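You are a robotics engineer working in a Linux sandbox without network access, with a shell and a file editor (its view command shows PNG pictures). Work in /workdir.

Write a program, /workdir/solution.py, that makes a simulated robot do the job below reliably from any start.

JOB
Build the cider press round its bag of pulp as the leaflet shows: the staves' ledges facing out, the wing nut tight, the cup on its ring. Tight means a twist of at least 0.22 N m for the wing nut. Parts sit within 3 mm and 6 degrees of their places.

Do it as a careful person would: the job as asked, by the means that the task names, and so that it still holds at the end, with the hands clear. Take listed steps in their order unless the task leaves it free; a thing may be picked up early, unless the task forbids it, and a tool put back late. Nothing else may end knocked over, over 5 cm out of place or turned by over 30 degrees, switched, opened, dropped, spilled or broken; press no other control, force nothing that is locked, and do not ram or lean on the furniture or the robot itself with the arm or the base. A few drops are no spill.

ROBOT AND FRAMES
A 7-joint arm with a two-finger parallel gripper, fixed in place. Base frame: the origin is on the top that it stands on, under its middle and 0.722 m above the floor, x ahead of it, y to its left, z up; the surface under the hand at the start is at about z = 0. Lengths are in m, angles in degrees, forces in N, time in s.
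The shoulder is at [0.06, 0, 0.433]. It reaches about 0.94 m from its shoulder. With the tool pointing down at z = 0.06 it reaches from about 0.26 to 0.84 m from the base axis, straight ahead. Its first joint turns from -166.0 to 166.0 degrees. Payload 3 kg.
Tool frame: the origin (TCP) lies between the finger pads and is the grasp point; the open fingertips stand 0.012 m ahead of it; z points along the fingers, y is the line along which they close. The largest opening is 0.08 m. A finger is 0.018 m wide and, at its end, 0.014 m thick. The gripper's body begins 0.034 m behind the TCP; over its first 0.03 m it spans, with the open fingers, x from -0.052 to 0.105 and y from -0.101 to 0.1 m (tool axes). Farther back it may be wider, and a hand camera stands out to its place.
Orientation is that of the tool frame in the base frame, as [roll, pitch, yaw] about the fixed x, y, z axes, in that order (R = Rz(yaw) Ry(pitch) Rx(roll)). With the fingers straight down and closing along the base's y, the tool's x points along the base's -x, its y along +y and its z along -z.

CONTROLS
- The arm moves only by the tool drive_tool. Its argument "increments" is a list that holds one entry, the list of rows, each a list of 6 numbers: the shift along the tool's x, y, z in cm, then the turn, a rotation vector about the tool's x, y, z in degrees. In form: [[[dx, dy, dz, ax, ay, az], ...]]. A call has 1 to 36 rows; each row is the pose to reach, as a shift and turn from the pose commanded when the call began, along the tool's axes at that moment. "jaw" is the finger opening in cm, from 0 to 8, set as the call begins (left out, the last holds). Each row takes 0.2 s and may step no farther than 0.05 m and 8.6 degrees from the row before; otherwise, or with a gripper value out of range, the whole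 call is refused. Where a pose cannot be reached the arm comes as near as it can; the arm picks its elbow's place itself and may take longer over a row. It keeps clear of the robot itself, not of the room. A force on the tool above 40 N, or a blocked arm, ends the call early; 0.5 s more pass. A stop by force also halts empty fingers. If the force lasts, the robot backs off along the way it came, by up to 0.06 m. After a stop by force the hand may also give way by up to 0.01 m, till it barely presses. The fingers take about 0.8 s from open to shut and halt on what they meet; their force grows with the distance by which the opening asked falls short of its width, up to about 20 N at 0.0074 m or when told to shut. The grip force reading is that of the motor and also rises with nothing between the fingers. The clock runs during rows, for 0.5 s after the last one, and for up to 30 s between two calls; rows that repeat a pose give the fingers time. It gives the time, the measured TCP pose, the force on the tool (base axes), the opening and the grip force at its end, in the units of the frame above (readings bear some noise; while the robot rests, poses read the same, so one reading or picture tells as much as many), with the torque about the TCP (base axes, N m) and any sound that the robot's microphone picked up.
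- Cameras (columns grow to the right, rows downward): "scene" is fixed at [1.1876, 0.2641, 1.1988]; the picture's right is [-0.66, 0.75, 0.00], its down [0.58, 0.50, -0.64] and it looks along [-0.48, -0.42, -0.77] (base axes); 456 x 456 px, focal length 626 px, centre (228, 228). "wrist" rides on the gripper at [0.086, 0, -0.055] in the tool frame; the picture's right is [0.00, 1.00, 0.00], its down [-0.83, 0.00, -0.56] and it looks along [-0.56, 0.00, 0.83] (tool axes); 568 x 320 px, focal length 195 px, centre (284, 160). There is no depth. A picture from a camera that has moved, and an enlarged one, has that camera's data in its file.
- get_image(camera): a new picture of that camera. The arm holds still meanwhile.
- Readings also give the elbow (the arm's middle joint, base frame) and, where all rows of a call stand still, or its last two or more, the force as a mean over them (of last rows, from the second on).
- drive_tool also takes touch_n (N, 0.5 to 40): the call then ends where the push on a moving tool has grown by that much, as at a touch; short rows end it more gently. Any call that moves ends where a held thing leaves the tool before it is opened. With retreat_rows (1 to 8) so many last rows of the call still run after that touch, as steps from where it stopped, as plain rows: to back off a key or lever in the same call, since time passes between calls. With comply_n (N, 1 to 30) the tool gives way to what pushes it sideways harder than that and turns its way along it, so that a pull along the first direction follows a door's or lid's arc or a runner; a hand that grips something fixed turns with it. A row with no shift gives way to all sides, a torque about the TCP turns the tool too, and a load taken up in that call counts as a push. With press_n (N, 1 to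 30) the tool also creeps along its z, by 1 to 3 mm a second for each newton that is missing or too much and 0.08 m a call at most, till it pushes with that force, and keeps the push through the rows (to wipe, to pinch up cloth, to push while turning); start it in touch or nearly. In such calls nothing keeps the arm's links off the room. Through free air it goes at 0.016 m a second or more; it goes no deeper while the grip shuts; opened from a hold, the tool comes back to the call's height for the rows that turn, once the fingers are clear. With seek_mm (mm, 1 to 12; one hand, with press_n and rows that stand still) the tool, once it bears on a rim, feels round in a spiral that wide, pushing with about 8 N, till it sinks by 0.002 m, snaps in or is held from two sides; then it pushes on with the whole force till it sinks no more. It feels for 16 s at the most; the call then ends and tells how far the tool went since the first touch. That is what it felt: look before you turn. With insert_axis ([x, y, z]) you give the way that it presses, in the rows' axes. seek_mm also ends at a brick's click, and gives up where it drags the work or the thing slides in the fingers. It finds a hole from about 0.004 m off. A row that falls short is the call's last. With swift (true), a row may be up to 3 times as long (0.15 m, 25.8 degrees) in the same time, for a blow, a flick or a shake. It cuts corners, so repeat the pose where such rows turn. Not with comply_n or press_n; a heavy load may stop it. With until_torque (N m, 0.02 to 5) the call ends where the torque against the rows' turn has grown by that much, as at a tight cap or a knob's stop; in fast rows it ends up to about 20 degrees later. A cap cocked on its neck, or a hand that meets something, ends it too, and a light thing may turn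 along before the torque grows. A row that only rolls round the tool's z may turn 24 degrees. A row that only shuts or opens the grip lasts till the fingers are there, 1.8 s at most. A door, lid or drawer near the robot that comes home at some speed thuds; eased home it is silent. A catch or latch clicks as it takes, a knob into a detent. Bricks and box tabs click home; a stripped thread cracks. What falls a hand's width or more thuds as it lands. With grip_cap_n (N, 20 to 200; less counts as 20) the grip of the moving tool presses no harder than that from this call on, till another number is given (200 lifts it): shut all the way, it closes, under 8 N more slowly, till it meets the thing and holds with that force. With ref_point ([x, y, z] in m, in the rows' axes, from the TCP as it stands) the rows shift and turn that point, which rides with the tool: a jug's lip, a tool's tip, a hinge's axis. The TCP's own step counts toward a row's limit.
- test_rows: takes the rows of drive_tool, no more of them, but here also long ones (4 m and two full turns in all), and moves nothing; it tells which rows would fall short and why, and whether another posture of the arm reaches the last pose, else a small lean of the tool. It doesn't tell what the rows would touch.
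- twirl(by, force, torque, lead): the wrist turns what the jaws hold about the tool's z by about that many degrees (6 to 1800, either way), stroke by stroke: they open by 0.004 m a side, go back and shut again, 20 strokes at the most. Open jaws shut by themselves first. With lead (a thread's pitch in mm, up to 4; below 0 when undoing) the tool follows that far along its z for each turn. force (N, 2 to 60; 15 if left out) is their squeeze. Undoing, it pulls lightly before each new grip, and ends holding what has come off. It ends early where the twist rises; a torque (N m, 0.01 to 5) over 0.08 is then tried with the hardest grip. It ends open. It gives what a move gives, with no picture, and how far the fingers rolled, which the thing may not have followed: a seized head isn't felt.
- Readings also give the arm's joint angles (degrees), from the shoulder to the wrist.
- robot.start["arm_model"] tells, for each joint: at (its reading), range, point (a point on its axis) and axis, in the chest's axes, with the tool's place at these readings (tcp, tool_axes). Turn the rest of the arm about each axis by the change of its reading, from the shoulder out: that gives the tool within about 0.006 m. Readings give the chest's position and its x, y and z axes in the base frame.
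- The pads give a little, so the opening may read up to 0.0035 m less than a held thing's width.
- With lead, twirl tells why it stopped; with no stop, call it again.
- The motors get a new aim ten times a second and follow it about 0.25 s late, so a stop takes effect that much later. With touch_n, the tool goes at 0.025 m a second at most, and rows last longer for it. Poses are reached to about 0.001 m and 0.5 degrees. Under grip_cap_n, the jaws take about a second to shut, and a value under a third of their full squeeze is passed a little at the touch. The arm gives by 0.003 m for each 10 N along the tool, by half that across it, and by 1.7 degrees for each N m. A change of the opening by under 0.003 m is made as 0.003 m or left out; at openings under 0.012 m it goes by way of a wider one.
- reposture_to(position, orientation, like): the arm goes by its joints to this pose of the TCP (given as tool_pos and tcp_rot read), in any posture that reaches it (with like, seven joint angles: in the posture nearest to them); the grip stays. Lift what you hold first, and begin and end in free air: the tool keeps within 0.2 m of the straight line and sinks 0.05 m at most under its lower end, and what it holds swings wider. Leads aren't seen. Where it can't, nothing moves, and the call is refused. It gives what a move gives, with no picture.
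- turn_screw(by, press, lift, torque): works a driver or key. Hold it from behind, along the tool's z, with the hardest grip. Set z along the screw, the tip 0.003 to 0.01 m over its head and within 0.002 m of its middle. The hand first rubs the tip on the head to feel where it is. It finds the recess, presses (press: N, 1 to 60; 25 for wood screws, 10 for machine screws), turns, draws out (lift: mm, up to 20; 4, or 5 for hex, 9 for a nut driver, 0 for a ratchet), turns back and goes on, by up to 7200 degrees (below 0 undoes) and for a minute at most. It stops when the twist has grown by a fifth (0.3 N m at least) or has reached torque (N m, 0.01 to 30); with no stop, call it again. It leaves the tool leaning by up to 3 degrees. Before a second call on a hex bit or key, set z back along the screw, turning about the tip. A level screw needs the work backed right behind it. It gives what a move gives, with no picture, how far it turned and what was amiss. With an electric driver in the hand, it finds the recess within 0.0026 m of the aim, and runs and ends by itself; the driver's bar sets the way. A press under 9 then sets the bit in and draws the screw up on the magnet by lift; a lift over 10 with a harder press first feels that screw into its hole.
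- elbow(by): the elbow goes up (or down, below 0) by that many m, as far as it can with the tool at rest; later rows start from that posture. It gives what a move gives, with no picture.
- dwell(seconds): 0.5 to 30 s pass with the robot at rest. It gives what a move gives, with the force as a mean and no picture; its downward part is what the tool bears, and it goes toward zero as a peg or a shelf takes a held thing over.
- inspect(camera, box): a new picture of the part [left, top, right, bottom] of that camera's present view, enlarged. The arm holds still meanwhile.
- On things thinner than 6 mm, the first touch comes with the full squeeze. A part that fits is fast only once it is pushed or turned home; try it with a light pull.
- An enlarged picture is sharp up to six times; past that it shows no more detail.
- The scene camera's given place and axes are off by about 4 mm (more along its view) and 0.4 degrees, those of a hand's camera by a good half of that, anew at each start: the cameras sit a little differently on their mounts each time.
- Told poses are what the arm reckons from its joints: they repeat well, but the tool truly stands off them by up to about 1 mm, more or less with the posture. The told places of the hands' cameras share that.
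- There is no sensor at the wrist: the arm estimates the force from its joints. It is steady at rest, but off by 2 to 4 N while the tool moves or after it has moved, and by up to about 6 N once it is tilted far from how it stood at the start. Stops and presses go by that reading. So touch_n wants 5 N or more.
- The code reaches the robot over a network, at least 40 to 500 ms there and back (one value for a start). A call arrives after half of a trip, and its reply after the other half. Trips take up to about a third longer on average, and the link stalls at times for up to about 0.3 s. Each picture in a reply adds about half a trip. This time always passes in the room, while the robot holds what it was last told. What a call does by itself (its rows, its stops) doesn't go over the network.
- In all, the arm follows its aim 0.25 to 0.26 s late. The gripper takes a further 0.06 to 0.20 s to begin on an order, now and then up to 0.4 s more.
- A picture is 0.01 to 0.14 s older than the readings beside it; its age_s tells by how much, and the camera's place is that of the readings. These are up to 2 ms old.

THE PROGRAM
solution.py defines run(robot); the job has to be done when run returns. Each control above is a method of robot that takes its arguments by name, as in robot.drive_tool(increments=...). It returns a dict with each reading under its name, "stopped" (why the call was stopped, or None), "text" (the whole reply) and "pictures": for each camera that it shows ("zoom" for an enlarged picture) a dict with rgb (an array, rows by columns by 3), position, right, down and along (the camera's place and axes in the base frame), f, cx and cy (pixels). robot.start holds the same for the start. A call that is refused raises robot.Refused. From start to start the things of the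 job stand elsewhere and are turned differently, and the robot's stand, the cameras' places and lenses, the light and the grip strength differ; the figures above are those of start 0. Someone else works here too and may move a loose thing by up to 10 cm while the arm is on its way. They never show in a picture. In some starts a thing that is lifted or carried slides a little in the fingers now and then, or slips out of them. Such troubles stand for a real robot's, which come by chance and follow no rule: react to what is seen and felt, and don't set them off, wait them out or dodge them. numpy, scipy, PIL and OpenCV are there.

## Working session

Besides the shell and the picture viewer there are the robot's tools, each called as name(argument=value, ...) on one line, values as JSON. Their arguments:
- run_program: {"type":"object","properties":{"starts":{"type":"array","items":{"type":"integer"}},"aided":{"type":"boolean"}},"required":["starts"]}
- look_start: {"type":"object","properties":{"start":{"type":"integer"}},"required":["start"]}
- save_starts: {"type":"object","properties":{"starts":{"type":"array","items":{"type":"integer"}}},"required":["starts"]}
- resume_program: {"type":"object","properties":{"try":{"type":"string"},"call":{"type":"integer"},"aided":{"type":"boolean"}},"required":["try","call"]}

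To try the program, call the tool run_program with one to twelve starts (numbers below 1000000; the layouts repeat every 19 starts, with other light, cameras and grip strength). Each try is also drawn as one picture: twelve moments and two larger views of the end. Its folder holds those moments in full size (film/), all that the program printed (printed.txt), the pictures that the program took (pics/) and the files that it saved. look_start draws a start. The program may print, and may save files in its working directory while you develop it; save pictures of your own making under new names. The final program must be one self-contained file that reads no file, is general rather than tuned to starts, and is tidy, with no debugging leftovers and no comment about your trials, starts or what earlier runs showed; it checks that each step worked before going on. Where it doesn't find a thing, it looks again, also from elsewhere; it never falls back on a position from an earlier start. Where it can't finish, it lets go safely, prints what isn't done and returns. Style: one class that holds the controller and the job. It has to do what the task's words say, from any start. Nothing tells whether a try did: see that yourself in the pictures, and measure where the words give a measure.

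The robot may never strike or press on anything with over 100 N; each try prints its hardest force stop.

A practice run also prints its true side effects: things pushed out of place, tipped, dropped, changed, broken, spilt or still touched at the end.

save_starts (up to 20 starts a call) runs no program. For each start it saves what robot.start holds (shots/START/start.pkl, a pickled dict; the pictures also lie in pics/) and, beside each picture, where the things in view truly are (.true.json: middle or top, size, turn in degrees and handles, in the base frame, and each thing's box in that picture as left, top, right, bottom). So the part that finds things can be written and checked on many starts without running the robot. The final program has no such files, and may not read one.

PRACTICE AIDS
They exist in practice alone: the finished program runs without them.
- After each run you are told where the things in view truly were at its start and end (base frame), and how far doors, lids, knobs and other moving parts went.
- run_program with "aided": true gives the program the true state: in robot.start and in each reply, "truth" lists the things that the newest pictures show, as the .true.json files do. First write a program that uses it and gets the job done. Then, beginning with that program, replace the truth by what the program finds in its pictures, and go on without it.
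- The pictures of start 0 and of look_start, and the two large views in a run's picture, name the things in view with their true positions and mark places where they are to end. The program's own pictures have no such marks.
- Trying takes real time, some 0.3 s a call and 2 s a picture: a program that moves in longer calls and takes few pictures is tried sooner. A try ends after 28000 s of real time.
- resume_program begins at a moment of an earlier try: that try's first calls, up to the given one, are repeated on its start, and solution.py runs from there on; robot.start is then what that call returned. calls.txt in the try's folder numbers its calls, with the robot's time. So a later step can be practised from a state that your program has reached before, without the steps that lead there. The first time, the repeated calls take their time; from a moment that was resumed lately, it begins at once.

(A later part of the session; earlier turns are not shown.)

```bash
cd /workdir; cat tools/tail.sh; cat tools/res.sh; cat dev/inject.py; for s in 39 46 48; do echo "== $s"; grep -n -E "Setback|Stopped|^move|MOVE|INJECT|dragged" runs/021_start$s/log.txt | tail -32 | cut -c1-190; done
```

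```text
#!/bin/bash
# tail.sh run pattern(last match) nlines
f=$(ls -d /workdir/runs/$1*|head -1)/log.txt; n=$(grep -n "$2" $f | tail -${4:-1} | head -1 | cut -d: -f1)
tail -n +$n $f | grep -v "swing off\|likeness\|truth\|round \|^[a-z ]* \[" | awk '/\[view/{v=$2; sub(/\]/,"",v); printf "<%s>",v; next}{print}' | sed 's/  */ /g' | cut -c1-${W:-200} | head -$3
#!/bin/bash
# res.sh run state : prepares a resume from that state, prints the call number
cd /workdir; R=$(ls -d runs/$1*|head -1); echo /workdir/$R/state$(printf %02d $2).pk > dev/resume.txt
python3 dev/build.py resume $3
T=$(grep "## state $2 " $R/log.txt | awk '{print $5}'); echo $R time $T; grep -F " $T" $R/calls.txt | cut -c1-100 | tail -2


_travel=CiderPress.travel
def _travel2(job,joints):
    if not hasattr(job,'irng'): job.irng=np.random.default_rng(int(job.focal*100)); job.dropped={}
    p=job.held
    if p and job.irng.random()<({'stave':0.13}.get(p.name,0.45))*0.3**job.dropped.get(id(p),0):
        route=job.route(job.joints,joints,job.clutter())
        if route:
            job.dropped[id(p)]=job.dropped.get(id(p),0)+1
            pts=[job.joints]+route; share=job.irng.uniform(0,len(route))*job.irng.uniform(.3,1); k=int(share)
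            for q in route[:k]: job.swing_to(q)
            job.swing_to(pts[k]+(share-k)*(pts[k+1]-pts[k]))
            log('INJECT',p.name,show(job.tool@job.hold)); job.jaws(job.width+0.008); job.robot.dwell(seconds=1); job.jaws(0)
            log('INJECT did not fall')
    _travel(job,joints)
CiderPress.travel=_travel2
== 39
680:  dragged None [ 0.2 -1.7 -0.8]
693:  dragged None [-2.5 -2.3  6.5]
742:INJECT block [ 323.5 -113.4  297.5][ 14.6   6.3 152.2]
743:Setback: the block slipped out of the fingers.
796:  dragged None [-3.9 -1.7  9.6]
878:INJECT wing nut [453.3  -5.6 166.1][   2.5   -0.9 -110.6]
879:Setback: the wing nut slipped out of the fingers.
895:  dragged None [ 1.  -2.3 -0.2]
912:  dragged None [ 0.8 -2.   0.3]
928:  dragged None [ 0.7 -2.2 -1.4]
958:  dragged None [-21.9   0.6  23. ]
959:Setback: the hand did not get where it was to go: None.
985:  dragged stopped in row 14: the force on the tool passed its limit at 40 N (the readings are from after the stop); the commanded pose is now the measured one [ 0.8 -1.6 -0.5]
994:  dragged None [ 0.8 -2.2 -0.4]
1016:  dragged stopped in row 23: the force on the tool passed its limit at 42 N (the readings are from after the stop); the commanded pose is now the measured one [ 0.2 -1.6 -1.7]
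1034:  dragged stopped in row 20: the force on the tool passed its limit at 41 N (the readings are from after the stop); the commanded pose is now the measured one [-1.  -2.1 -1.9]
1070:  dragged None [-5.3 -3.6 15.4]
1081:  dragged None [ 2.  -1.1 -0.1]
1100:  dragged None [-1.5 -1.8  2.2]
1117:  dragged None [-0.5  2.7 12. ]
1127:  dragged None [ 0.6 -2.5 -0.6]
1153:  dragged None [ 1.2 -1.   0. ]
1174:  dragged stopped in row 13: TOUCH [ 0.6 -1.6  0.3]
1202:  dragged None [ 2.8 -2.1  0.1]
1226:  dragged None [-3.2 -4.7 14.3]
1253:  dragged None [-0.4 -1.2 -0.7]
1278:  dragged None [-0.6 -1.1  0.2]
1296:  dragged None [-0.2 -2.4  0.2]
1316:  dragged None [ 2.7 -3.4  3.3]
1361:  dragged None [-0.9 -0.2 15.3]
1371:  dragged None [-0.6 -2.4 -1.1]
1372:Stopped: no wing nut could be brought to its place.
== 46
400:Setback: the stave slid in the fingers.
502:INJECT hoop [245.8 425.4 319.6][ 4.1 -8.  53. ]
503:Setback: the hoop slipped out of the fingers.
531:INJECT hoop [128.9 547.1 165.6][  1.5  -0.1 -90.9]
532:Setback: the hoop slipped out of the fingers.
551:Setback: the hoop slid in the fingers.
617:INJECT half plate [118.8 476.7 201.5][-11.3 -28.7 125.7]
618:Setback: the half plate slipped out of the fingers.
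641:  dragged None [ 0.1 -1.9  0.5]
667:  dragged None [-0.3 -1.   0.2]
690:  dragged stopped in row 13: TOUCH [ 1.4 -1.9  2.2]
711:  dragged stopped in row 7: TOUCH [ 1.3 -1.3  0.1]
725:  dragged stopped in row 6: TOUCH [-2.6 -1.1  1.8]
739:  dragged stopped in row 7: TOUCH [-0.1  0.9  0.7]
754:  dragged stopped in row 7: TOUCH [-1.2 -0.9  1.2]
768:  dragged stopped in row 6: TOUCH [ 0.3 -0.6  2.3]
783:  dragged stopped in row 7: TOUCH [ 0.6 -0.9 -0.4]
798:  dragged stopped in row 6: TOUCH [-2.  -1.1  1.6]
821:  dragged stopped in row 8: TOUCH [ 0.3 -0.5 -0.3]
843:  dragged stopped in row 8: TOUCH [-1.4 -0.1 -1. ]
865:  dragged stopped in row 9: TOUCH [ 0.8 -0.2  0.1]
888:  dragged stopped in row 6: TOUCH [-1.2 -0.6  4.7]
909:  dragged stopped in row 6: TOUCH [-1.9 -1.8  3.4]
923:  dragged stopped in row 6: TOUCH [-0.4 -1.2  3.7]
939:  dragged stopped in row 6: TOUCH [-1.5 -1.9  1.4]
962:  dragged stopped in row 6: TOUCH [ 0.1 -0.4  1.9]
984:  dragged stopped in row 8: TOUCH [ 1.9 -1.2  0.7]
1006:  dragged stopped in row 8: TOUCH [-0.2 -0.8  1.3]
1028:  dragged stopped in row 7: TOUCH [-0.9 -0.4  1. ]
1051:  dragged stopped in row 7: the force on the tool passed its limit at 40 N (the readings are from after the stop); the commanded pose is now the measured one [ 1.3 -0.8  2.1]
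1073:  dragged stopped in row 7: TOUCH [ 0.3 -0.1  0.2]
1074:Stopped: no half plate could be brought to its place.
== 48
324:INJECT stave [ 65.6 582.9 139.9][-87.3 -87.  161.7]
325:Setback: the stave slipped out of the fingers.
533:INJECT half plate [192.6 193.7 145. ][ -0.9   1.5 -87.3]
534:Setback: the half plate slipped out of the fingers.
551:  dragged None [-19.  -12.5  19.6]
572:  dragged stopped in row 16: the force on the tool passed its limit at 40 N (the readings are from after the stop); the commanded pose is now the measured one [-2.1 -2.7  0.1]
589:  dragged stopped in row 19: the force on the tool passed its limit at 51 N (the readings are from after the stop); the commanded pose is now the measured one [-2.3 -0.6  1.4]
608:  dragged stopped in row 11: the force on the tool passed its limit at 40 N (the readings are from after the stop); the commanded pose is now the measured one [-0.3 -1.4  1.4]
682:Stopped: a half plate is not to be found.
```

```bash
cd /workdir; W=170 tools/tail.sh 021_start46 "INJECT half" 42; echo; W=170 tools/tail.sh 021_start48 "INJECT half" 30
```

```text
INJECT half plate [118.8 476.7 201.5][-11.3 -28.7 125.7]
Setback: the half plate slipped out of the fingers.
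 search half plate 4 [['[ 12.2 546.8 43. ][-179.7 42.1 55.7]', 0.67]]
 close look half plate 4 [['[ 12.5 546.5 43. ][-179.6 41.3 55.6]', 0.68]]
== 1016 half plate PUSH [ 12.5 546.5 43. ][-179.6 41.3 55.6] to [ 40.2 589.1 43.7][180. 0. 54.9] 0 [ 96. 43. 0. 123. -0. 13. -138.] 1.0
 feel None short [-0.06 0.8 0.5 ] force [ 0.5 -0.4 0.4]
 dragged None [ 0.1 -1.9 0.5]
 search half plate 4 [['[ 48. 597.9 43. ][-179.8 41.7 54.9]', 0.69]]
 close look half plate 4 [['[ 47.5 597.3 42.9][179.9 41.6 54.7]', 0.73]]
== 1073 half plate PUSH [ 47.5 597.3 42.9][179.9 41.6 54.7] to [ 75.9 639.6 43.4][180. 0. 54.9] 0 [ 94. 48. -1. 113. 2. 19. -144.] 1.0
 feel None short [-0.19 1.3 0.24] force [-0.1 0.1 -0.4]
 dragged None [-0.3 -1. 0.2]
 search half plate 4 [['[ 82.8 648.4 43. ][179.7 41.5 54.3]', 0.68]]
 close look half plate 4 [['[ 82.4 648.1 43. ][179.6 41.2 54.2]', 0.72]]
== 1121 half plate PUSH [ 82.4 648.1 43. ][179.6 41.2 54.2] to [111.7 689.5 43.7][180. 0. 55.] 0 [ 93. 53. -3. 102. 6. 26. -150.] 1.0
 feel None short [-0.17 1.16 0.38] force [-0.1 -0.9 0.8]
 dragged stopped in row 13: TOUCH [ 1.4 -1.9 2.2]
 search half plate 4 [['[ 95.3 677.1 42.8][-180. 41.3 45.3]', 0.65]]
 close look half plate 4 [['[ 95.1 676.8 42.8][180. 41.3 45.2]', 0.79]]
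== 1169 half plate PUSH [ 95.1 676.8 42.8][180. 41.3 45.2] to [130.3 713.8 43.2][180. 0. 45.2] 0 [ 89. 56. -1. 93. 2. 31. -138.] 1.0
 feel None short [ 0.44 1.09 -0.03] force [-0.9 0.2 1.1]
 dragged stopped in row 7: TOUCH [ 1.3 -1.3 0.1]
 search half plate 4 [['[ 95.7 683.3 42.9][180. 41.7 42.7]', 0.76]]
== 1196 half plate PUSH [ 95.7 683.3 42.9][180. 41.7 42.7] to [132.3 718.7 43.3][180. 0. 42.8] 0 [ 92. 57. -4. 91. 6. 32. -138.] 1.0
 feel None short [-0.21 0.78 0.1 ] force [ 1.5 -0.2 0.7]
 dragged stopped in row 6: TOUCH [-2.6 -1.1 1.8]
 search half plate 4 [['[ 95.9 686.6 42.9][-180. 42. 42.1]', 0.77]]
== 1224 half plate PUSH [ 95.9 686.6 42.9][-180. 42. 42.1] to [132.9 721.6 43.3][180. 0. 42.1] 0 [ 93. 58. -5. 90. 7. 32. -138.] 1.0
 feel None short [0.13 0.34 0.19] force [-1.3 -0.5 -0.3]
 dragged stopped in row 7: TOUCH [-0.1 0.9 0.7]
 search half plate 4 [['[ 95.9 691.2 42.9][-179.9 42.1 40.8]', 0.75]]
== 1252 half plate PUSH [ 95.9 691.2 42.9][-179.9 42.1 40.8] to [133.8 725.3 43.3][180. 0. 40.7] 0 [ 88. 59. 0. 89. -1. 33. -132.] 1.0
 feel None short [-0.46 0.85 0.26] force [ 0.6 0.5 -0.1]
 dragged stopped in row 7: TOUCH [-1.2 -0.9 1.2]
 search half plate 4 [['[ 95.9 697.5 43. ][-179.9 42. 35.9]', 0.72]]
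== 1281 half plate PUSH [ 95.9 697.5 43. ][-179.9 42. 35.9] to [136.3 728.4 43.5][180. 0. 35.7] 0 [ 94. 60. -6. 86. 9. 35. -132.] 1.0
 feel None short [-0.23 0.44 0.7 ] force [ 1.7 -0.5 0. ]
 dragged stopped in row 6: TOUCH [ 0.3 -0.6 2.3]
 search half plate 4 [['[ 96.2 701.7 42.9][-179.9 42. 33.5]', 0.71]]
== 1308 half plate PUSH [ 96.2 701.7 42.9][-179.9 42. 33.5] to [138.1 730.7 43.4][180. 0. 33.3] 0 [ 90. 60. -1. 85. 2. 35. -126.] 1.0
 feel None short [0.37 0.73 0.37] force [0.4 0.8 0.1]
 dragged stopped in row 7: TOUCH [ 0.6 -0.9 -0.4]

INJECT half plate [192.6 193.7 145. ][ -0.9 1.5 -87.3]
Setback: the half plate slipped out of the fingers.
 search half plate 3 [['[141.2 78.5 37. ][180. 0. 37.9]', 0.87]]
== 806 half plate DRAG [141.2 78.5 37. ][180. 0. 37.9] to [284.8 143.3 54.8][-163.6 26.3 3.2] 0.0 [-22. 52. 29. 146. 154. -15. 30.] 1.0
 feel stopped in row 12: TOUCH short [ 2.14 -0.09 5.05] force [ 0.3 -3. 0.3]
 dragged None [-19. -12.5 19.6]
 search half plate 3 [['[161.4 95. 51.8][180. 41.5 37.1]', 0.9]]
== 855 half plate DRAG [161.4 95. 51.8][180. 41.5 37.1] to [321.4 204.4 49.2][168.9 -39.2 161.8] 0.08 [-63. 65. 38. 157. -71. 32. 72.] 1.0
 feel stopped in row 13: TOUCH short [0.43 0.62 0.88] force [-1.5 -2.5 1. ]
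 STOP 883.6 stopped in row 16: the force on the tool passed its limit at 40 N (the readings are from after the stop); the commanded pose is now the measured one 0.08 [-2.
 dragged stopped in row 16: the force on the tool passed its limit at 40 N (the readings are from after the stop); the commanded pose is now the measured one [-2.1 -2.7 0
 search half plate 3 [['[154.5 102.1 51.9][179.7 41.1 27.7]', 0.9]]
== 896 half plate DRAG [154.5 102.1 51.9][179.7 41.1 27.7] to [277.8 96.5 66.2][158.7 30.4 -4.5] 0.08 [ -63. 58. 50. 162. -83. 69. -102.] 1.0
 feel stopped in row 12: TOUCH short [1.63 2.21 4.79] force [ 0.5 -1.5 2.7]
 STOP 922.0 stopped in row 19: the force on the tool passed its limit at 51 N (the readings are from after the stop); the commanded pose is now the measured one 0.08 [-2.
 dragged stopped in row 19: the force on the tool passed its limit at 51 N (the readings are from after the stop); the commanded pose is now the measured one [-2.3 -0.6 1
 search half plate 3 [['[151.8 106.9 52.2][179.1 40.9 19. ]', 0.88]]
== 932 half plate DRAG [151.8 106.9 52.2][179.1 40.9 19. ] to [271.2 157.6 44.9][180. -40. 103.6] 0.05 [ 22. 34. 10. 162. 7. 24. 6.] 1.0
 feel stopped in row 13: TOUCH short [1.8 0.94 3.16] force [-0.8 -1.3 -0.7]
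 STOP 956.4 stopped in row 11: the force on the tool passed its limit at 40 N (the readings are from after the stop); the commanded pose is now the measured one 0.05 [-0.
 dragged stopped in row 11: the force on the tool passed its limit at 40 N (the readings are from after the stop); the commanded pose is now the measured one [-0.3 -1.4 1
 search half plate 3 [['[159.1 125.5 32.2][178.9 41.2 -0.5]', 0.35]]
 close look half plate 3 []
 search half plate 4 [['[148.1 7.2 0. ][ 0. 0. -179.6]', 0.68]]
 close look half plate 4 [['[148.3 4.5 0. ][ 0. 0. -179.3]', 0.46], ['[157.9 50.4 61. ][178.6 33.6 179.4]', 0.33]]
 search half plate 18 [['[359.5 378.2 8.7][148.7 -79.5 33. ]', 0.51], ['[ 482.1 -143.6 58.9][-166.1 77.8 97. ]', 0.33]]
 close look half plate 4 [['[ 482.1 -143.6 58.9][-166.1 77.8 97. ]', 0.33], ['[351.2 378.6 7.1][175.1 -72.1 5.7]', 0.38]]
 close look half plate 4 [['[351.2 378.6 7.1][175.1 -72.1 5.7]', 0.38]]
 search half plate 18 [['[162.2 52.2 -0.3][ -0.1 0. 178.8]', 0.42]]
 close look half plate 3 [['[159.6 55.6 -1.2][ -0.2 0.1 179.7]', 0.35]]
```

```bash
cd /workdir; echo ---40; W=210 tools/tail.sh 021_start40 "INJECT" 24; echo ---42; W=210 tools/tail.sh 021_start42 "INJECT" 24
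```

```text
---40
INJECT stave [387.3 426.5 139.9][ 0.4 0.6 48.8]
Setback: the stave slipped out of the fingers.
 search stave 4 [['[354.2 429.7 16.8][172. 86.5 -45.9]', 0.77]]
== 528 stave stage [354. 430.5 15.5][-37.8 -90. 0. ] grip [ 9.5 0. 25. ][ -0. 60. 180.] [ 28. 51. 24. 120. 36. 19. -132.] [ 47. 73. -1. 59. 13. 76. -162.] 1.0 cpu 77
 feel None short [-0.88 0.03 0.5 ] force [-2.4 1.7 0.9]
 gripped 0.0313 0.0318 36.9 [-2.5 1.5 1.2]
 drop stage caution 1.0 room 0.0042 [ 38. 74. 14. 60. -2. 75. -156.]
 feel None short [-1.17 -0.03 0.24] force [-2. 2. -0.2]
 feel stopped in row 8: TOUCH short [-1.07 0.07 4.44] force [-1. 0. 0.7]
== 561 stave seat [501.1 505.8 15.5][ 22. -90. 0.] grip [11.5 0. 72. ][180. 50. 0.] [ 50. 53. 2. 106. -125. 24. -30.] [ 51. 35. 5. 117. 21. 73. -162.] 1.0 cpu 78
 feel None short [0. 0.73 0.1 ] force [-1.9 -0.7 1.1]
 gripped 0.0313 0.0318 37.6 [-1.5 -0.5 1.4]
 drop seat caution 1.0 room 0.002 [ 50. 35. 6. 117. 21. 73. -162.]
 feel stopped in row 27: TOUCH short [-0.84 0.26 4.23] force [-3.8 0.7 2. ]
 seated? [-0.85 -0.11 0.23] 0 0
## state 7 time 604.2 cpu 79
Stopped: there is no way to bring a stave to its place.
Not done: stave not in its place, hoop not in its place, half plate not in its place, half plate not in its place, block not in its place, block not in its place, disc not in its place, wing nut not in its plac
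## state 8 time 604.2 cpu 226
---42
INJECT stave [764.9 377.4 139.6][ 0.5 0.2 28.2]
Setback: the stave slipped out of the fingers.
 search stave 3 [['[855.5 442. 21. ][-89.9 -11.5 45.6]', 0.45], ['[775.9 471.5 158.5][ 91.2 -13.9 45.7]', 0.45], ['[793.4 465. 127.7][ 91.8 -13.5 45.8]', 0.43]]
 close look stave 3 [['[775.9 471.5 158.5][ 91.2 -13.9 45.7]', 0.45], ['[793.4 465. 127.7][ 91.8 -13.5 45.8]', 0.43]]
 close look stave 3 [['[793.4 465. 127.7][ 91.8 -13.5 45.8]', 0.43], ['[878.1 427.4 20. ][-88.4 6.5 45.9]', 0.38]]
 close look stave 3 [['[878.1 427.4 20. ][-88.4 6.5 45.9]', 0.38], ['[816.9 487.5 16.6][88.8 8. 45.6]', 0.35], ['[873.9 438.4 129.4][-89.3 3.8 45.8]', 0.34]]
 search stave 3 [['[842.1 365.1 220.2][90.5 7. 45.9]', 0.48], ['[854.6 379.2 202.3][85. 14.5 38.3]', 0.48], ['[967.9 335.7 20.2][-88.7 -1.6 45.8]', 0.44]]
 close look stave 3 [['[854.6 379.2 202.3][85. 14.5 38.3]', 0.48], ['[967.9 335.7 20.2][-88.7 -1.6 45.8]', 0.44], ['[973.5 328.4 22. ][-88.8 -7.3 45.8]', 0.41], ['[869.7 401.5 175.9][89. -7.3 45.7]', 0.35]]
 close look stave 3 [['[967.9 335.7 20.2][-88.7 -1.6 45.8]', 0.44], ['[973.5 328.4 22. ][-88.8 -7.3 45.8]', 0.41], ['[869.7 401.5 175.9][89. -7.3 45.7]', 0.35], ['[898.2 402.4 21.7][90.8 -6. 45.8]', 0.43], ['[8
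 close look stave 3 [['[973.5 328.4 22. ][-88.8 -7.3 45.8]', 0.41], ['[869.7 401.5 175.9][89. -7.3 45.7]', 0.35], ['[898.2 402.4 21.7][90.8 -6. 45.8]', 0.43], ['[896.4 398.8 54.2][90.9 -6.1 45.7]', 0.32]]
 search stave 17 [['[ 311.3 -350.5 16.1][ -85.9 -2.6 -134.9]', 0.46], ['[142.9 -56.5 32.3][-90.3 16.3 -0.7]', 0.46]]
 close look stave 4 [['[142.9 -56.5 32.3][-90.3 16.3 -0.7]', 0.46]]
 close look stave 3 []
 search stave 17 [['[138.3 63.1 25. ][ -94.6 -15.6 -179.6]', 0.65], ['[ 282.9 -322.5 28.5][ -90.9 -0.6 -134.7]', 0.5], ['[ 404. -461.1 42.9][ 89.6 -12. -132.7]', 0.47]]
 close look stave 4 [['[ 282.9 -322.5 28.5][ -90.9 -0.6 -134.7]', 0.5], ['[ 404. -461.1 42.9][ 89.6 -12. -132.7]', 0.47], ['[139.1 54.1 29.1][ -90.8 -1.9 -179.6]', 0.44]]
 close look stave 4 [['[ 404. -461.1 42.9][ 89.6 -12. -132.7]', 0.47], ['[139.1 54.1 29.1][ -90.8 -1.9 -179.6]', 0.44]]
 close look stave 4 [['[139.1 54.1 29.1][ -90.8 -1.9 -179.6]', 0.44]]
Stopped: a stave is not to be found.
Not done: stave not in its place, stave not in its place, hoop not in its place, half plate not in its place, half plate not in its place, block not in its place, block not in its place, disc not in its place, 
## state 7 time 697.2 cpu 158
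```

```bash
cd /workdir; grep -n "truth stave\|truth mat\|^mat\|^stand" runs/021_start40/log.txt | tail -12 | cut -c1-200; grep -n "INJECT" runs/021_start40/log.txt; grep "view" runs/021_start42/log.txt | tail -62 | head -8 | cut -c1-100; cat dev/t_views.py; ls runs/021_start42/film | head -20
```

```text
5:mat [0.38 0.36 0.  ] 89.78 [0.74, 2638.2] [ 0.0009  0.0022  0.003   0.003  -0.002   0.002 ]
6:stand [0.8] []
15:stand [181.9 367.7   8.2][ -0.6   1.7 159.5] [0.8, 1801.41] [ 0.0009  0.0024  0.0028  0.0026 -0.0015  0.0024]
314:INJECT stave [387.3 426.5 139.9][ 0.4  0.6 48.8]
   [view 60]
   [view 61]
   [view 62]
   [view 63]
   [view 64]
   [view 65]
   [view 66]
   [view 67]
"""t_views.py run cols scale n1 n2 ... -> pics/views.png"""
import sys; sys.path.insert(0,'/workdir/dev')
from devlib import *
G=load(*ALL); globals().update(G)
def getview(run,n):
    d=pickle.load(open('%s/v%03d.pk'%(run,n),'rb')); v=Record(**d['view']); v.image=cv2.imread('%s/v%03d.png'%(run,n))[...,::-1].astype(np.float32)
    v.blockers=[Record(shape=finger_shape(round(2*(b*1000-27.5))),pose=v.tool) for b in d['blockers']]
    return v,[make_thing(*t) for t in d['things']],[make_thing(*t) for t in d['others']],d['tag']
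if __name__=='__main__':
    run=glob.glob('runs/%s*'%sys.argv[1])[0]; ims=[]
    for n in sys.argv[4:]:
        v,T,O,tag=getview(run,abs(int(n))); im=overlay(G,v,T if int(n)>0 else [],T+O,float(sys.argv[3])); cv2.putText(im,n+' '+tag,(4,16),0,.55,(0,255,255),1); ims.append(im)
    grid(ims,int(sys.argv[2]),'pics/views.png')
00_0s.png
01_25s.png
02_73s.png
03_95s.png
04_121s.png
05_176s.png
06_220s.png
07_304s.png
08_379s.png
09_483s.png
10_670s.png
11_704s.png
```

```bash
cd /workdir; export OMP_NUM_THREADS=1 OPENBLAS_NUM_THREADS=1; n=$(grep -n INJECT runs/021_start42/log.txt | tail -1 | cut -d: -f1); tail -n +$n runs/021_start42/log.txt | grep view | head -3; V=$(tail -n +$n runs/021_start42/log.txt | grep -o "view [0-9]*" | head -3 | cut -d' ' -f2 | sed 's/^/-/'); python3 dev/t_views.py 021_start42 2 1 $V
```

```text
   [view 71]
   [view 72]
   [view 73]
```

View /workdir/pics/views.png

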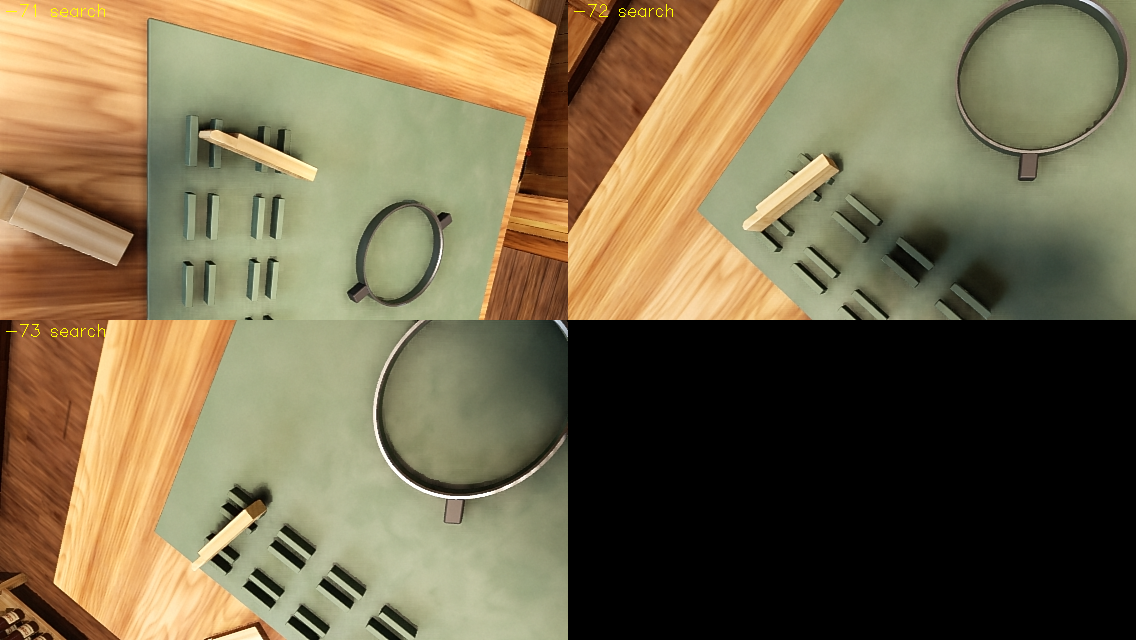

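```bash
cd /workdir; cat dev/t_lost.py; cat dev/droplib.py; sed -n 1,187p dev/p3_vision.py | cut -c1-160 | grep -v '^$' | head -175
```

```text
from droplib import *
find_lost.__globals__['log']=lambda *a:None
sel=[a for a in sys.argv[1:] if '=' not in a]
odd='35/04 33/13 37/03 32/03 38/03 31/13 32/10 35/11 37/02 37/01 34/02 34/01 32/01 31/12 35/05 34/05 32/05 36/06 31/06 35/06 35/07 37/10 33/07 33/10 34/06 34/07 32/07 36/08 38/08 38/07 34/03 36/03 31/03'.split()
if sel[0]=='odd': sel=odd[int(sel[1])::2]
ok=0
for a in sel:
    d,V,K,t=getdrop('runs/020_start%s/drop%s.pk'%tuple(a.split('/'))); rng=np.random.default_rng(0); t0=time.time()
    cells=lattice(pose(carry(d['last'],SHAPES[d['name']].centre)*(X+Y)),.18,.18,CELL)
    F=find_lost(d['name'],[d['last']],V,cells,.245,K,K[1],rng)
    err=[1000*np.linalg.norm(middle_of(f)-t['centre']) if t else -1 for f in F]
    oth=[any(NAMES.get(u['name'],u['name'])==d['name'] and np.linalg.norm(middle_of(f)-u['centre'])<.012 for u in d['truth']) and e>20 for f,e in zip(F,err)]
    good=[f for f,e in zip(F,err) if e<12]; ok+=bool(good)
    if good: pickle.dump(good[0].pose,open('/tmp/lost_%s.pk'%a.replace('/','_'),'wb'))
    print(a,'%-6s %.0fs'%(d['name'][:6],time.time()-t0),t and t['tilt'],' | '.join('%.2f e%.0f%s up%.0f'%(f.support,e,'*'*int(o),angle(f.pose[:3,2],Z)) for f,e,o in zip(F,err,oth)),'' if good else 'MISS')
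print(ok,len(sel))
import sys; sys.path.insert(0,'/workdir/dev')
from devlib import *
G=load(*ALL); globals().update(G)
NAMES={'press stand':'stand','packing block':'block','iron disc':'disc','enamel cup':'cup'}
def getdrop(f):
    d=pickle.load(open(f,'rb')); V=[]
    for v in d['views']:
        v=Record(**v); v.image=cv2.imdecode(v.png,1).astype(np.float32); v.blockers=[Record(shape=finger_shape(round(v.width/MM)),pose=v.tool)]; V.append(v)
    K=[make_thing(*t) for t in d['known']]
    T=[t for t in d['truth'] if NAMES.get(t['name'],t['name'])==d['name']]
    T=[t for t in T if not any(k.name==d['name'] and np.linalg.norm(middle_of(k)-t['centre'])<0.008 for k in K)]
    T.sort(key=lambda t:np.linalg.norm((np.array(t['centre'])-d['last'][:3,3])[:2]))
    return d,V,K,(T[0] if T else None)
if __name__=='__main__':
    for f in sorted(glob.glob('runs/020*/drop*.pk'),key=lambda f:pickle.load(open(f,'rb'))['name']):
        d,V,K,t=getdrop(f); last=carry(d['last'],SHAPES[d['name']].centre)
        s='%s/%s %-6s h%3.0f'%(f[14:16],f[-5:-3],d['name'][:6],1000*last[2])
        if t: s+=' d%3.0f z%3.0f tilt %s'%(1000*np.linalg.norm((t['centre']-last)[:2]),1000*t['centre'][2],t.get('tilt'))
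        for p,sup in d['found']: s+=' | %.2f up %.0f'%(sup,angle(p[:3,2],Z))+(' err %.0f'%(1000*np.linalg.norm(carry(p,SHAPES[d['name']].centre)-t['centre'])) if t else '')
        print(s)
# ---------------------------------------------------------------- pictures and edge fitting
def leeway(across, up, tilt, yaw):
    """The twists (columns) by which a pose may be off: across and up in mm, tilt and yaw in degrees."""
    return np.diag(np.r_[np.array([across, across, up]) * MM, np.radians([tilt, tilt, yaw])])
def leeway_in_hand(tool, origin, slide, swivel):
    """The same for a thing between the pads: it can slide along them and swivel between them."""
    axes = tool[:3, :3]
    turns = axes * np.radians([0.5, swivel, 1.0])
    return np.block([[axes * np.array([slide, 0.5, slide]) * MM, np.cross(turns.T, origin - tool[:3, 3]).T],
                     [np.zeros((3, 3)), turns]])
STEADY = leeway(0, 0, 0, 0)
JITTER = leeway(0.3, 0.3, 0.04, 0.04)
def make_view(picture, mount=None):
    """A picture with its camera; mount corrects the camera's told pose."""
    axes = Rotation.from_matrix(np.array([picture[k] for k in ("right", "down", "along")]).T)
    told = pose(picture["position"], axes.as_matrix())
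    return Record(told=told, pose=told if mount is None else told @ mount, f=picture["f"],
                  centre=np.array([picture["cx"], picture["cy"]]) - 0.5,
                  size=np.array(picture["rgb"].shape[1::-1]), blockers=[],
                  image=picture["rgb"].astype(np.float32))
def project(view, points):
    local = (points - view.pose[:3, 3]) @ view.pose[:3, :3]
    return view.centre + view.f * local[..., :2] / np.maximum(local[..., 2:], 1e-3)
def in_frame(view, points, border=3):
    pixels = project(view, points)
    return ((pixels > border) & (pixels < view.size - 1 - border)).all(-1)
def sample(view, points, image=None):
    """Picture values at a two-dimensional array of points."""
    pixels = project(view, points).astype(np.float32)
    return cv2.remap(view.image if image is None else image, pixels, None, cv2.INTER_LINEAR,
                     borderMode=cv2.BORDER_REPLICATE)
def in_sight(view, points, others):
    seen = in_frame(view, points)
    for other in [*others, *view.blockers]:
        if seen.any():
            seen[seen] = ~hidden(other.shape, other.pose, view.pose[:3, 3], points[seen])
    return seen
def showing(shape, eye):
    """Which edge pieces are outlines or creases that face the eye (given in the shape's frame)."""
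    face1, face2 = (np.sum(n * (shape.mid - eye), 1) < 0 for n in (shape.n1, shape.n2))
    return (face1 != face2) | (shape.sharp & face1)
def edge_profiles(view, thing, others, reach, steps=41):
    """For each visible edge piece, how edge-like the picture is within reach across it."""
    shape, eye = thing.shape, view.pose[:3, 3]
    mid, half = carry(thing.pose, shape.mid), shape.half @ thing.pose[:3, :3].T
    across = np.cross(half, unit(mid - eye))
    keep = showing(shape, carry(inverse(thing.pose), eye)) & (np.linalg.norm(across, axis=1) > 0.4 * MM)
    keep[keep] = in_sight(view, mid[keep], [thing, *others])
    if not keep.any():
        return None
    mid = carry(thing.pose, (shape.mid + thing.bevel * shape.inward)[keep])
    half, length, across = half[keep], 2 * np.linalg.norm(across[keep], axis=1), unit(across[keep])
    pixel = np.median((mid - eye) @ view.pose[:3, 2]) / view.f
    offsets = np.linspace(-reach, reach, steps)
    step = offsets[1] - offsets[0]
    image = cv2.GaussianBlur(view.image, None, 0.6 * step / pixel) if step > pixel else view.image
    lines = mid[:, None] + offsets[:, None] * across[:, None]
    strip = np.mean([sample(view, lines + s * half[:, None], image) for s in np.linspace(-0.8, 0.8, 5)], 0)
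    width = max(0.7 * pixel / step, 0.8)
    level = gaussian_filter1d(strip, 6 * width, axis=1, mode="nearest")
    level = 0.5 * level + 0.5 * level.mean(2, keepdims=True) + 12
    slope = np.linalg.norm(gaussian_filter1d(strip, width, axis=1, order=1, mode="nearest") / level, axis=2) * width
    return Record(view=view, index=np.flatnonzero(keep), mid=mid, across=across, pixel=pixel, slope=slope,
                  strength=slope / (slope + 0.03), reach=reach, step=step, weight=np.minimum(length / (6 * MM), 1))
def edge_peaks(edges, most=4):
    """Offsets and strengths of the strongest edges found across each piece."""
    before, at, after = edges.slope[:, :-2], edges.slope[:, 1:-1], edges.slope[:, 2:]
    peak = (at >= before) & (at > after)
    fraction = 0.5 * (before - after) / np.minimum(before - 2 * at + after, -1e-9)
    offset = (np.arange(1, at.shape[1] + 1) + fraction * peak) * edges.step - edges.reach
    strength = edges.strength[:, 1:-1] * peak
    best = np.argsort(-strength, axis=1)[:, :most]
    return np.take_along_axis(offset, best, 1), np.take_along_axis(strength, best, 1)
def lever(edges, origin):
    """How a twist about the origin moves each edge piece across itself."""
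    return np.c_[edges.across, np.cross(edges.mid - origin, edges.across)]
def search_pose(thing, views, others, spread, rng):
    """Moves the thing, within about its spread, to where its edges agree best."""
    corners = thing.shape.corners @ thing.pose[:3, :3].T
    swept = np.linalg.norm(spread[:3].T + np.cross(spread[3:].T, corners[:, None]), axis=2).max()
    found = [e for e in (edge_profiles(v, thing, others, np.clip(2.6 * swept, 3 * MM, 25 * MM), 61) for v in views) if e]
    if not found:
        return
    levers = np.concatenate([lever(e, thing.pose[:3, 3]) for e in found]) @ spread / found[0].step
    merit = np.concatenate([(e.strength - gaussian_filter1d(e.strength, max(8, 3 * e.pixel / e.step), axis=1))
                            * e.weight[:, None] for e in found])
    merit[:, [0, -1]] = 0
    chosen = rng.permutation(len(merit))[:400]
    levers, merit, rows = levers[chosen], merit[chosen], np.arange(len(chosen))
    tries = np.r_[np.zeros((1, 6)), rng.normal(size=(2000, 6))]
    for blur in (2.5, 1.8, 1.2, 0.8, 0.6):
        columns = np.clip(np.rint(tries @ levers.T + 30), 0, 60).astype(int)
        score = gaussian_filter1d(merit, blur, axis=1)[rows, columns].mean(1)
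        best = tries[np.argsort(0.001 * np.sum(tries ** 2, 1) - score)[:20]]
        tries = np.r_[best, np.repeat(best, 30, 0) + rng.normal(size=(600, 6)) * blur / 12]
    thing.pose = twisted(thing.pose, spread @ best[0])
def settle_poses(things, spreads, views, others, reach, mount_spread=STEADY, view_spread=STEADY):
    """Least-squares fit of the things' edges to the nearest ones in the pictures.
    Each thing may move by about its spread, and its rounded edges may show a little inside its shape.
    The camera's common error (which is returned) and each picture's own are fitted too.
    """
    found, blocks = [], []
    for (i, thing), (k, view) in product(enumerate(things), enumerate(views)):
        e = edge_profiles(view, thing, [t for t in [*things, *others] if t is not thing], reach)
        if e:
            own = -lever(e, view.pose[:3, 3]) @ np.kron(np.eye(2), view.pose[:3, :3])
            shrink = np.sum(thing.shape.inward[e.index] @ thing.pose[:3, :3].T * e.across, 1)
            blocks.append(np.c_[own, np.kron(np.eye(len(things))[i], lever(e, thing.pose[:3, 3])),
                                np.kron(np.eye(len(views))[k], own), np.outer(shrink, np.eye(len(things))[i])])
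            found.append(e)
    if not found:
        return np.zeros(6)
    scale = block_diag(mount_spread, *spreads, *[view_spread] * len(views), 0.2 * MM * np.eye(len(things)))
    levers = np.concatenate(blocks) @ scale
    offsets, strengths = (np.concatenate(p) for p in zip(*map(edge_peaks, found)))
    noise = np.concatenate([np.full(len(e.mid), 0.15 * MM + 0.3 * e.pixel) for e in found])
    weight = np.concatenate([e.weight for e in found]) / (2 * noise) ** 2
    rows, x = np.arange(len(levers)), np.zeros(len(scale))
    for share in (0.5, 0.4, 0.3, 0.2, 0.15, 0.1):
        width = np.maximum(share * reach, 1.5 * noise)[:, None]
        likely = strengths ** 2 * np.exp(-0.5 * ((offsets - (levers @ x)[:, None]) / width) ** 2)
        best = likely.argmax(1)
        weighted = levers.T * weight * likely[rows, best]
        x = np.linalg.solve(weighted @ levers + np.eye(len(x)), weighted @ offsets[rows, best])
    changes = scale @ x
    for thing, twist, bevel in zip(things, changes[6:-len(things)].reshape(-1, 6), changes[-len(things):]):
        thing.pose, thing.bevel = twisted(thing.pose, twist), np.clip(thing.bevel + bevel, 0, 0.6 * MM)
    return changes[:6]
def edge_support(thing, views, others):
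    """How well (0 to 1) the pictures bear out all of the thing's visible edges, and their count."""
    hits, seen = np.zeros((2, len(thing.shape.mid)))
    for view in views:
        pixel = np.linalg.norm(thing.pose[:3, 3] - view.pose[:3, 3]) / view.f
        e = edge_profiles(view, thing, others, 2 * MM + 2 * pixel, 21)
        if e:
            offset, strength = edge_peaks(e)
            clear = np.minimum(2 * strength / (3 - 2 * strength), 1) ** 2
            hits[e.index] += e.weight * (clear * np.exp(-0.5 * (offset / (0.5 * MM + 0.5 * e.pixel)) ** 2)).max(1)
            seen[e.index] += e.weight
    return (np.maximum(hits / (seen + 1e-9), 0.02) ** 0.2 @ seen / (seen.sum() + 1)) ** 5, seen.sum()
def refit(thing, views, others, spread, rng):
    """Fits the thing to the pictures that show it and notes how well they bear it out."""
    middle = carry(thing.pose, thing.shape.centre)
    views = sorted((v for v in views if in_frame(v, carry(thing.pose, thing.shape.marks)).mean() > 0.15),
                   key=lambda v: np.linalg.norm(v.pose[:3, 3] - middle) / v.f)[:7]
    others = [t for t in others if t is not thing]
    pixel = np.mean([np.linalg.norm(v.pose[:3, 3] - middle) / v.f for v in views] or [0])
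    if np.abs(spread[:3]).max() > 1.6 * MM:
        search_pose(thing, views, others, spread, rng)
    for reach in (2 * MM + 1.5 * pixel, 1 * MM + pixel):
        settle_poses([thing], [spread], views, others, reach, view_spread=JITTER)
    thing.support, thing.evidence = edge_support(thing, views, others)
    return thing
```

```bash
cd /workdir; export OMP_NUM_THREADS=1 OPENBLAS_NUM_THREADS=1; cat > dev/t_case.py <<'E'
"""t_case.py run name x y z(truth centre, m) cx cy views... : replays a search"""
from t_views import *
find_lost.__globals__['log']=lambda *a:None
def case(run,ns):
    run=glob.glob('/workdir/runs/%s*'%run)[0]; R=[getview(run,int(n)) for n in ns]
    return [r[0] for r in R],R[0][2]
if __name__=='__main__':
    name=sys.argv[2].replace('_',' '); true=np.array(sys.argv[3:6],float); c=np.array([*sys.argv[6:8],0],float)
    V,K=case(sys.argv[1],sys.argv[8:]); mat=[k for k in K if k.name=='mat'][0]
    cells=lattice(pose(c),.18,.18,CELL); rng=np.random.default_rng(0)
    ims=[np.uint8(v.image*(0.3+0.7*unexplained(v,K)[...,None]))[...,::-1].copy() for v in V]; grid(ims,2,'pics/views.png')
    for k,at in enumerate(islice(propose_fallen(name,V,cells,.245,K,rng),60)):
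        t=make_thing(name,at); e=1000*np.linalg.norm(middle_of(t)-true)
        if e<25 or k<5:
            s=sinking(t,mat); o=[x.name for x in K if overlap(t,x)]
            f=refit(t,V,K,leeway(3,3,4,4),rng)
            print(k,'err %.0f'%e,'sink %.1f'%(1000*s),o,'-> %.2f err %.0f'%(f.support,1000*np.linalg.norm(middle_of(f)-true)),(1000*middle_of(f)).round(),[x.name for x in K if overlap(f,x)])
    for f in find_lost(name,[],V,cells,.245,K,mat,rng): print('found %.2f err %.0f'%(f.support,1000*np.linalg.norm(middle_of(f)-true)),show(f.pose))
E
python3 dev/t_case.py 021_start42 stave .733 .426 .041 .765 .377 71 72 73
```

```text
0 err 144 sink -129.5 [] -> 0.40 err 144 [818. 431. 157.] []
1 err 7 sink -2.3 ['mat'] -> 0.57 err 1 [733. 426.  40.] []
2 err 136 sink -107.6 [] -> 0.38 err 124 [824. 438. 124.] []
3 err 136 sink -115.7 [] -> 0.31 err 139 [822. 436. 147.] []
4 err 139 sink -125.8 [] -> 0.41 err 140 [810. 439. 157.] []
found 0.45 err 134 [829.6 419.5 157.4][-89.7 -13.4  45.5]
found 0.43 err 130 [793.5 465.  127.7][ 91.7 -13.5  45.8]
```

View /workdir/pics/views.png

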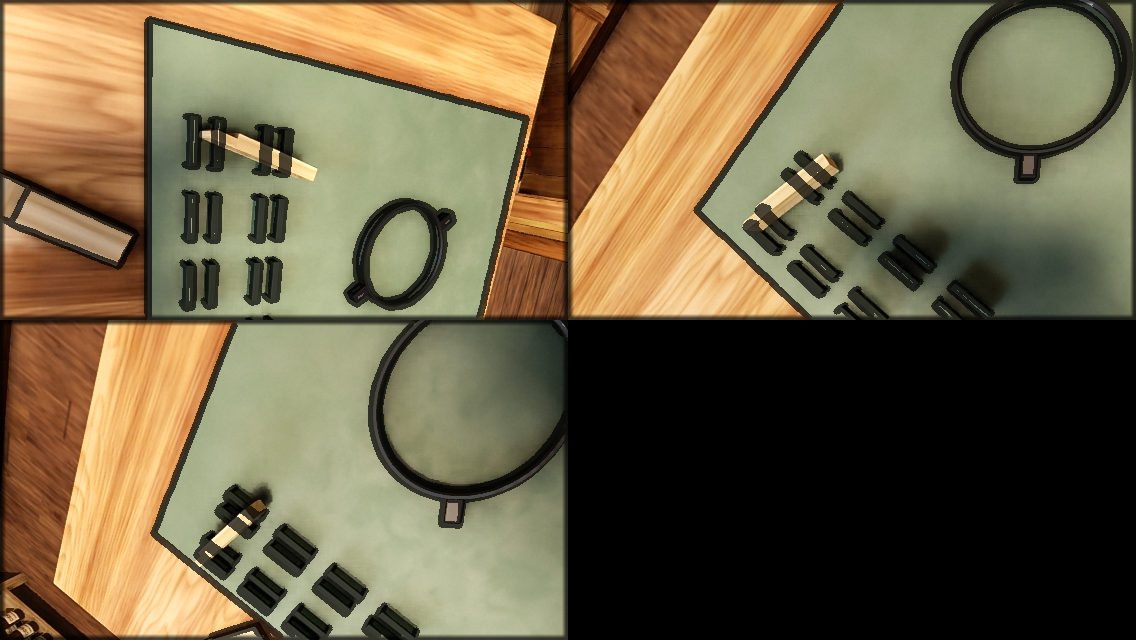

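```bash
cd /workdir; export OMP_NUM_THREADS=1 OPENBLAS_NUM_THREADS=1; grep -n -A16 "^def clearance\|^def make_clutter" dev/p1_geom.py | cut -c1-150 | head -44; W=190 tools/tail.sh 021_start44 "INJECT" 8;  n=$(grep -n INJECT runs/021_start44/log.txt | tail -1 | cut -d: -f1); V=$(tail -n +$n runs/021_start44/log.txt | grep -o "view [0-9]*" | head -4 | cut -d' ' -f2); echo $V; python3 dev/t_case.py 021_start44 hoop .272 .439 .149 .272 .439 $V
```

```text
181:def make_clutter(things):
182-    """The things' skins, kept for quick questions about the room between them."""
183-    points, marks = (np.concatenate([carry(t.pose, getattr(t.shape, key)) for t in things]) for key in ("skin", "marks"))
184-    firsts = np.cumsum([0, *[len(t.shape.marks) for t in things]])
185-    columns = [np.ascontiguousarray(np.c_[p, np.ones(len(p))].T, np.float32) for p in (points, marks)]
186-    return Record(tree=cKDTree(marks), points=columns[0], marks=columns[1],
187-                  patch=np.concatenate([t.shape.patch + first for t, first in zip(things, firsts)]))
188-
189-
190-def gaps_to(shape, at, columns):
191-    """How far points (columns of x, y, z, 1) lie outside the shape at that pose."""
192-    return (np.float32(shape.sides @ inverse(at)) @ columns).max(0).min(0)
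193-
194-
195:def clearance(shape, at, clutter, most=0.02):
196-    """Free space between the shape at that pose and the clutter; below 0 where they cut into each other."""
197-    gaps = gaps_to(shape, at, clutter.marks)
198-    least = min(most, gaps.min())
199-    if least < -MM:
200-        return least
201-    near = np.flatnonzero((gaps < least + PATCH).take(clutter.patch))
202-    return gaps_to(shape, at, clutter.points[:, near]).min(initial=least)
INJECT hoop [257.5 451.8 285.6][-2.6 -5.3 50.8]
Setback: the hoop slipped out of the fingers.
 search hoop 4 [['[300.4 426. 157.3][ -0. 0.2 -95.8]', 0.36]]
 close look hoop 4 [['[299.6 426.9 155.7][ 0.1 -0.1 -95.3]', 0.33]]
 search hoop 4 [['[299. 425.8 156.7][ 0.5 -0.1 -84.9]', 0.35], ['[ 97.4 574.9 61.3][ 62.6 -15.4 -170. ]', 0.32], ['[ 91.5 584.5 67.1][ 78. 17.5 -177.8]', 0.32]]
 close look hoop 4 [['[ 97.4 574.9 61.3][ 62.6 -15.4 -170. ]', 0.32], ['[ 91.5 584.5 67.1][ 78. 17.5 -177.8]', 0.32], ['[302.3 422.8 154.6][ 0.4 0.2 -82.3]', 0.34]]
 close look hoop 4 [['[ 91.5 584.5 67.1][ 78. 17.5 -177.8]', 0.32], ['[302.3 422.8 154.6][ 0.4 0.2 -82.3]', 0.34]]
 close look hoop 4 [['[302.3 422.8 154.6][ 0.4 0.2 -82.3]', 0.34]]
141 142 143 144
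0 err 122 sink 5.3 ['stand', 'stave'] -> 0.30 err 115 [362. 401.  87.] ['stand', 'stave', 'stave']
1 err 164 sink 3.3 [] -> 0.32 err 159 [405. 399.  73.] []
2 err 166 sink 8.4 [] -> 0.30 err 160 [405. 399.  71.] []
3 err 164 sink 10.2 [] -> 0.30 err 160 [404. 404.  66.] []
4 err 130 sink 3.8 ['stand', 'stave', 'stave'] -> 0.24 err 126 [364. 401.  72.] ['stand', 'stave', 'stave']
found 0.30 err 160 [413.4 399.2  70. ][ 80.   34.6 -96.3]
```

View /workdir/pics/views.png

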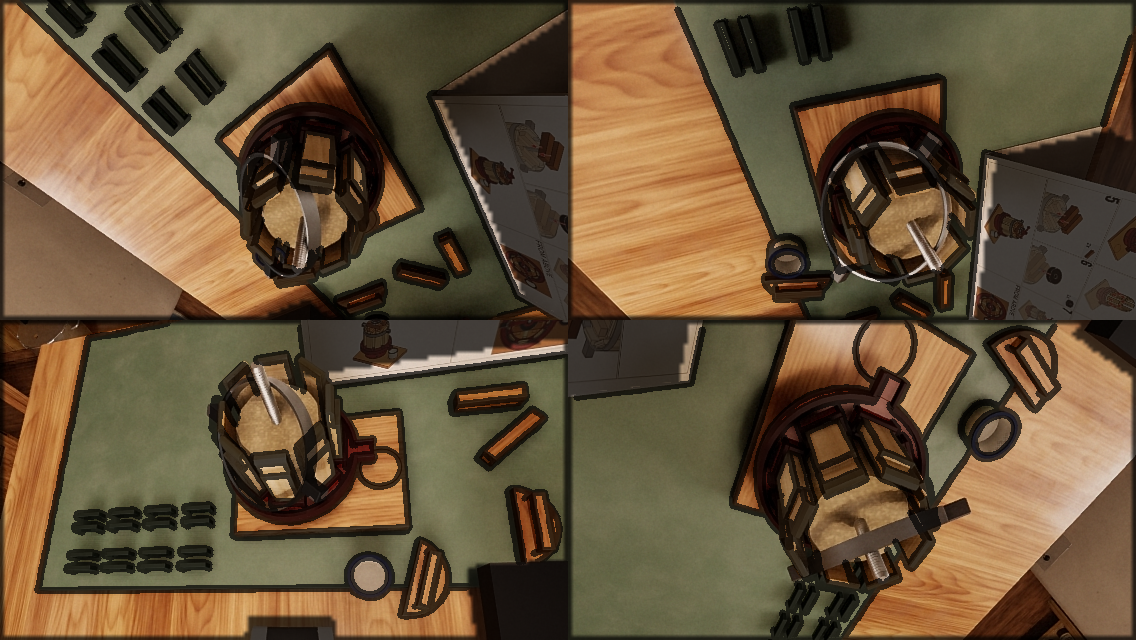

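```bash
cd /workdir; export OMP_NUM_THREADS=1 OPENBLAS_NUM_THREADS=1; cat > /tmp/h.py <<'E'
import sys; sys.path.insert(0,'/workdir/dev')
from t_case import *
V,K=case('021_start44',[141,142,143,144]); rng=np.random.default_rng(0); S=SHAPES['hoop']; c=np.array([.272,.439,.149])
F=[]
for yaw in range(0,360,15):
  for tilt in (25,35,45):
    at=pose(c)@turn(Z,yaw)@turn(X,tilt)@pose(-S.centre); F.append(refit(make_thing('hoop',at),V,K,leeway(2,2,5,3),rng))
F.sort(key=lambda f:-f.support); b=F[0]
F=[refit(spun(b,Z,a),V,K,leeway(2,2,2,5),rng) for a in range(0,180,10)]; F.sort(key=lambda f:-f.support); b=F[0]
print([(round(f.support,2),show(f.pose)) for f in F[:3]]); pickle.dump(b.pose,open('/tmp/hoop44.pk','wb'))
cells=lattice(pose(c*(X+Y)),.18,.18,CELL)
for masks in ([unexplained(v,K) for v in V],[unexplained(v,[k for k in K if k.name not in PARTS]) for v in V]):
    volume = np.stack([edge_field(V, cells, z, masks).transpose(1, 0, 2) for z in np.arange(0, .245, LEVEL)], 2)
    volume = np.pad(np.float32(volume[1:-1, 1:-1, 1:]), [(1, 1)] * 3 + [(0, 0)]); soft=gaussian_filter(volume,(1,1,.6,0))
    P=np.arange(len(S.mid))
    for name,t in (('true',b.pose),('false',pose([.4134,.3992,.07],Rotation.from_euler('xyz',[80,34.6,-96.3],degrees=True).as_matrix()))):
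        print(name,[agreement(S,P,t[None,:3,:3],(carry(t,S.centre)-cells[0,0])[None],v).round(3) for v in (volume,soft)])
ims=[overlay(G,v,[b],[b]+K,1) for v in V]; grid(ims,2,'pics/views.png')
E
python3 /tmp/h.py
```

```text
[(0.8, '[276.  435.4 144. ][  48.    -2.7 -133.9]'), (0.71, '[276.5 434.3 143.6][-49.   -3.9  39.9]'), (0.71, '[276.  435.4 144.1][  47.3   -9.8 -127.4]')]
true [array([0.251], dtype=float32), array([0.243], dtype=float32)]
false [array([0.215], dtype=float32), array([0.251], dtype=float32)]
true [array([0.436], dtype=float32), array([0.405], dtype=float32)]
false [array([0.409], dtype=float32), array([0.403], dtype=float32)]
```

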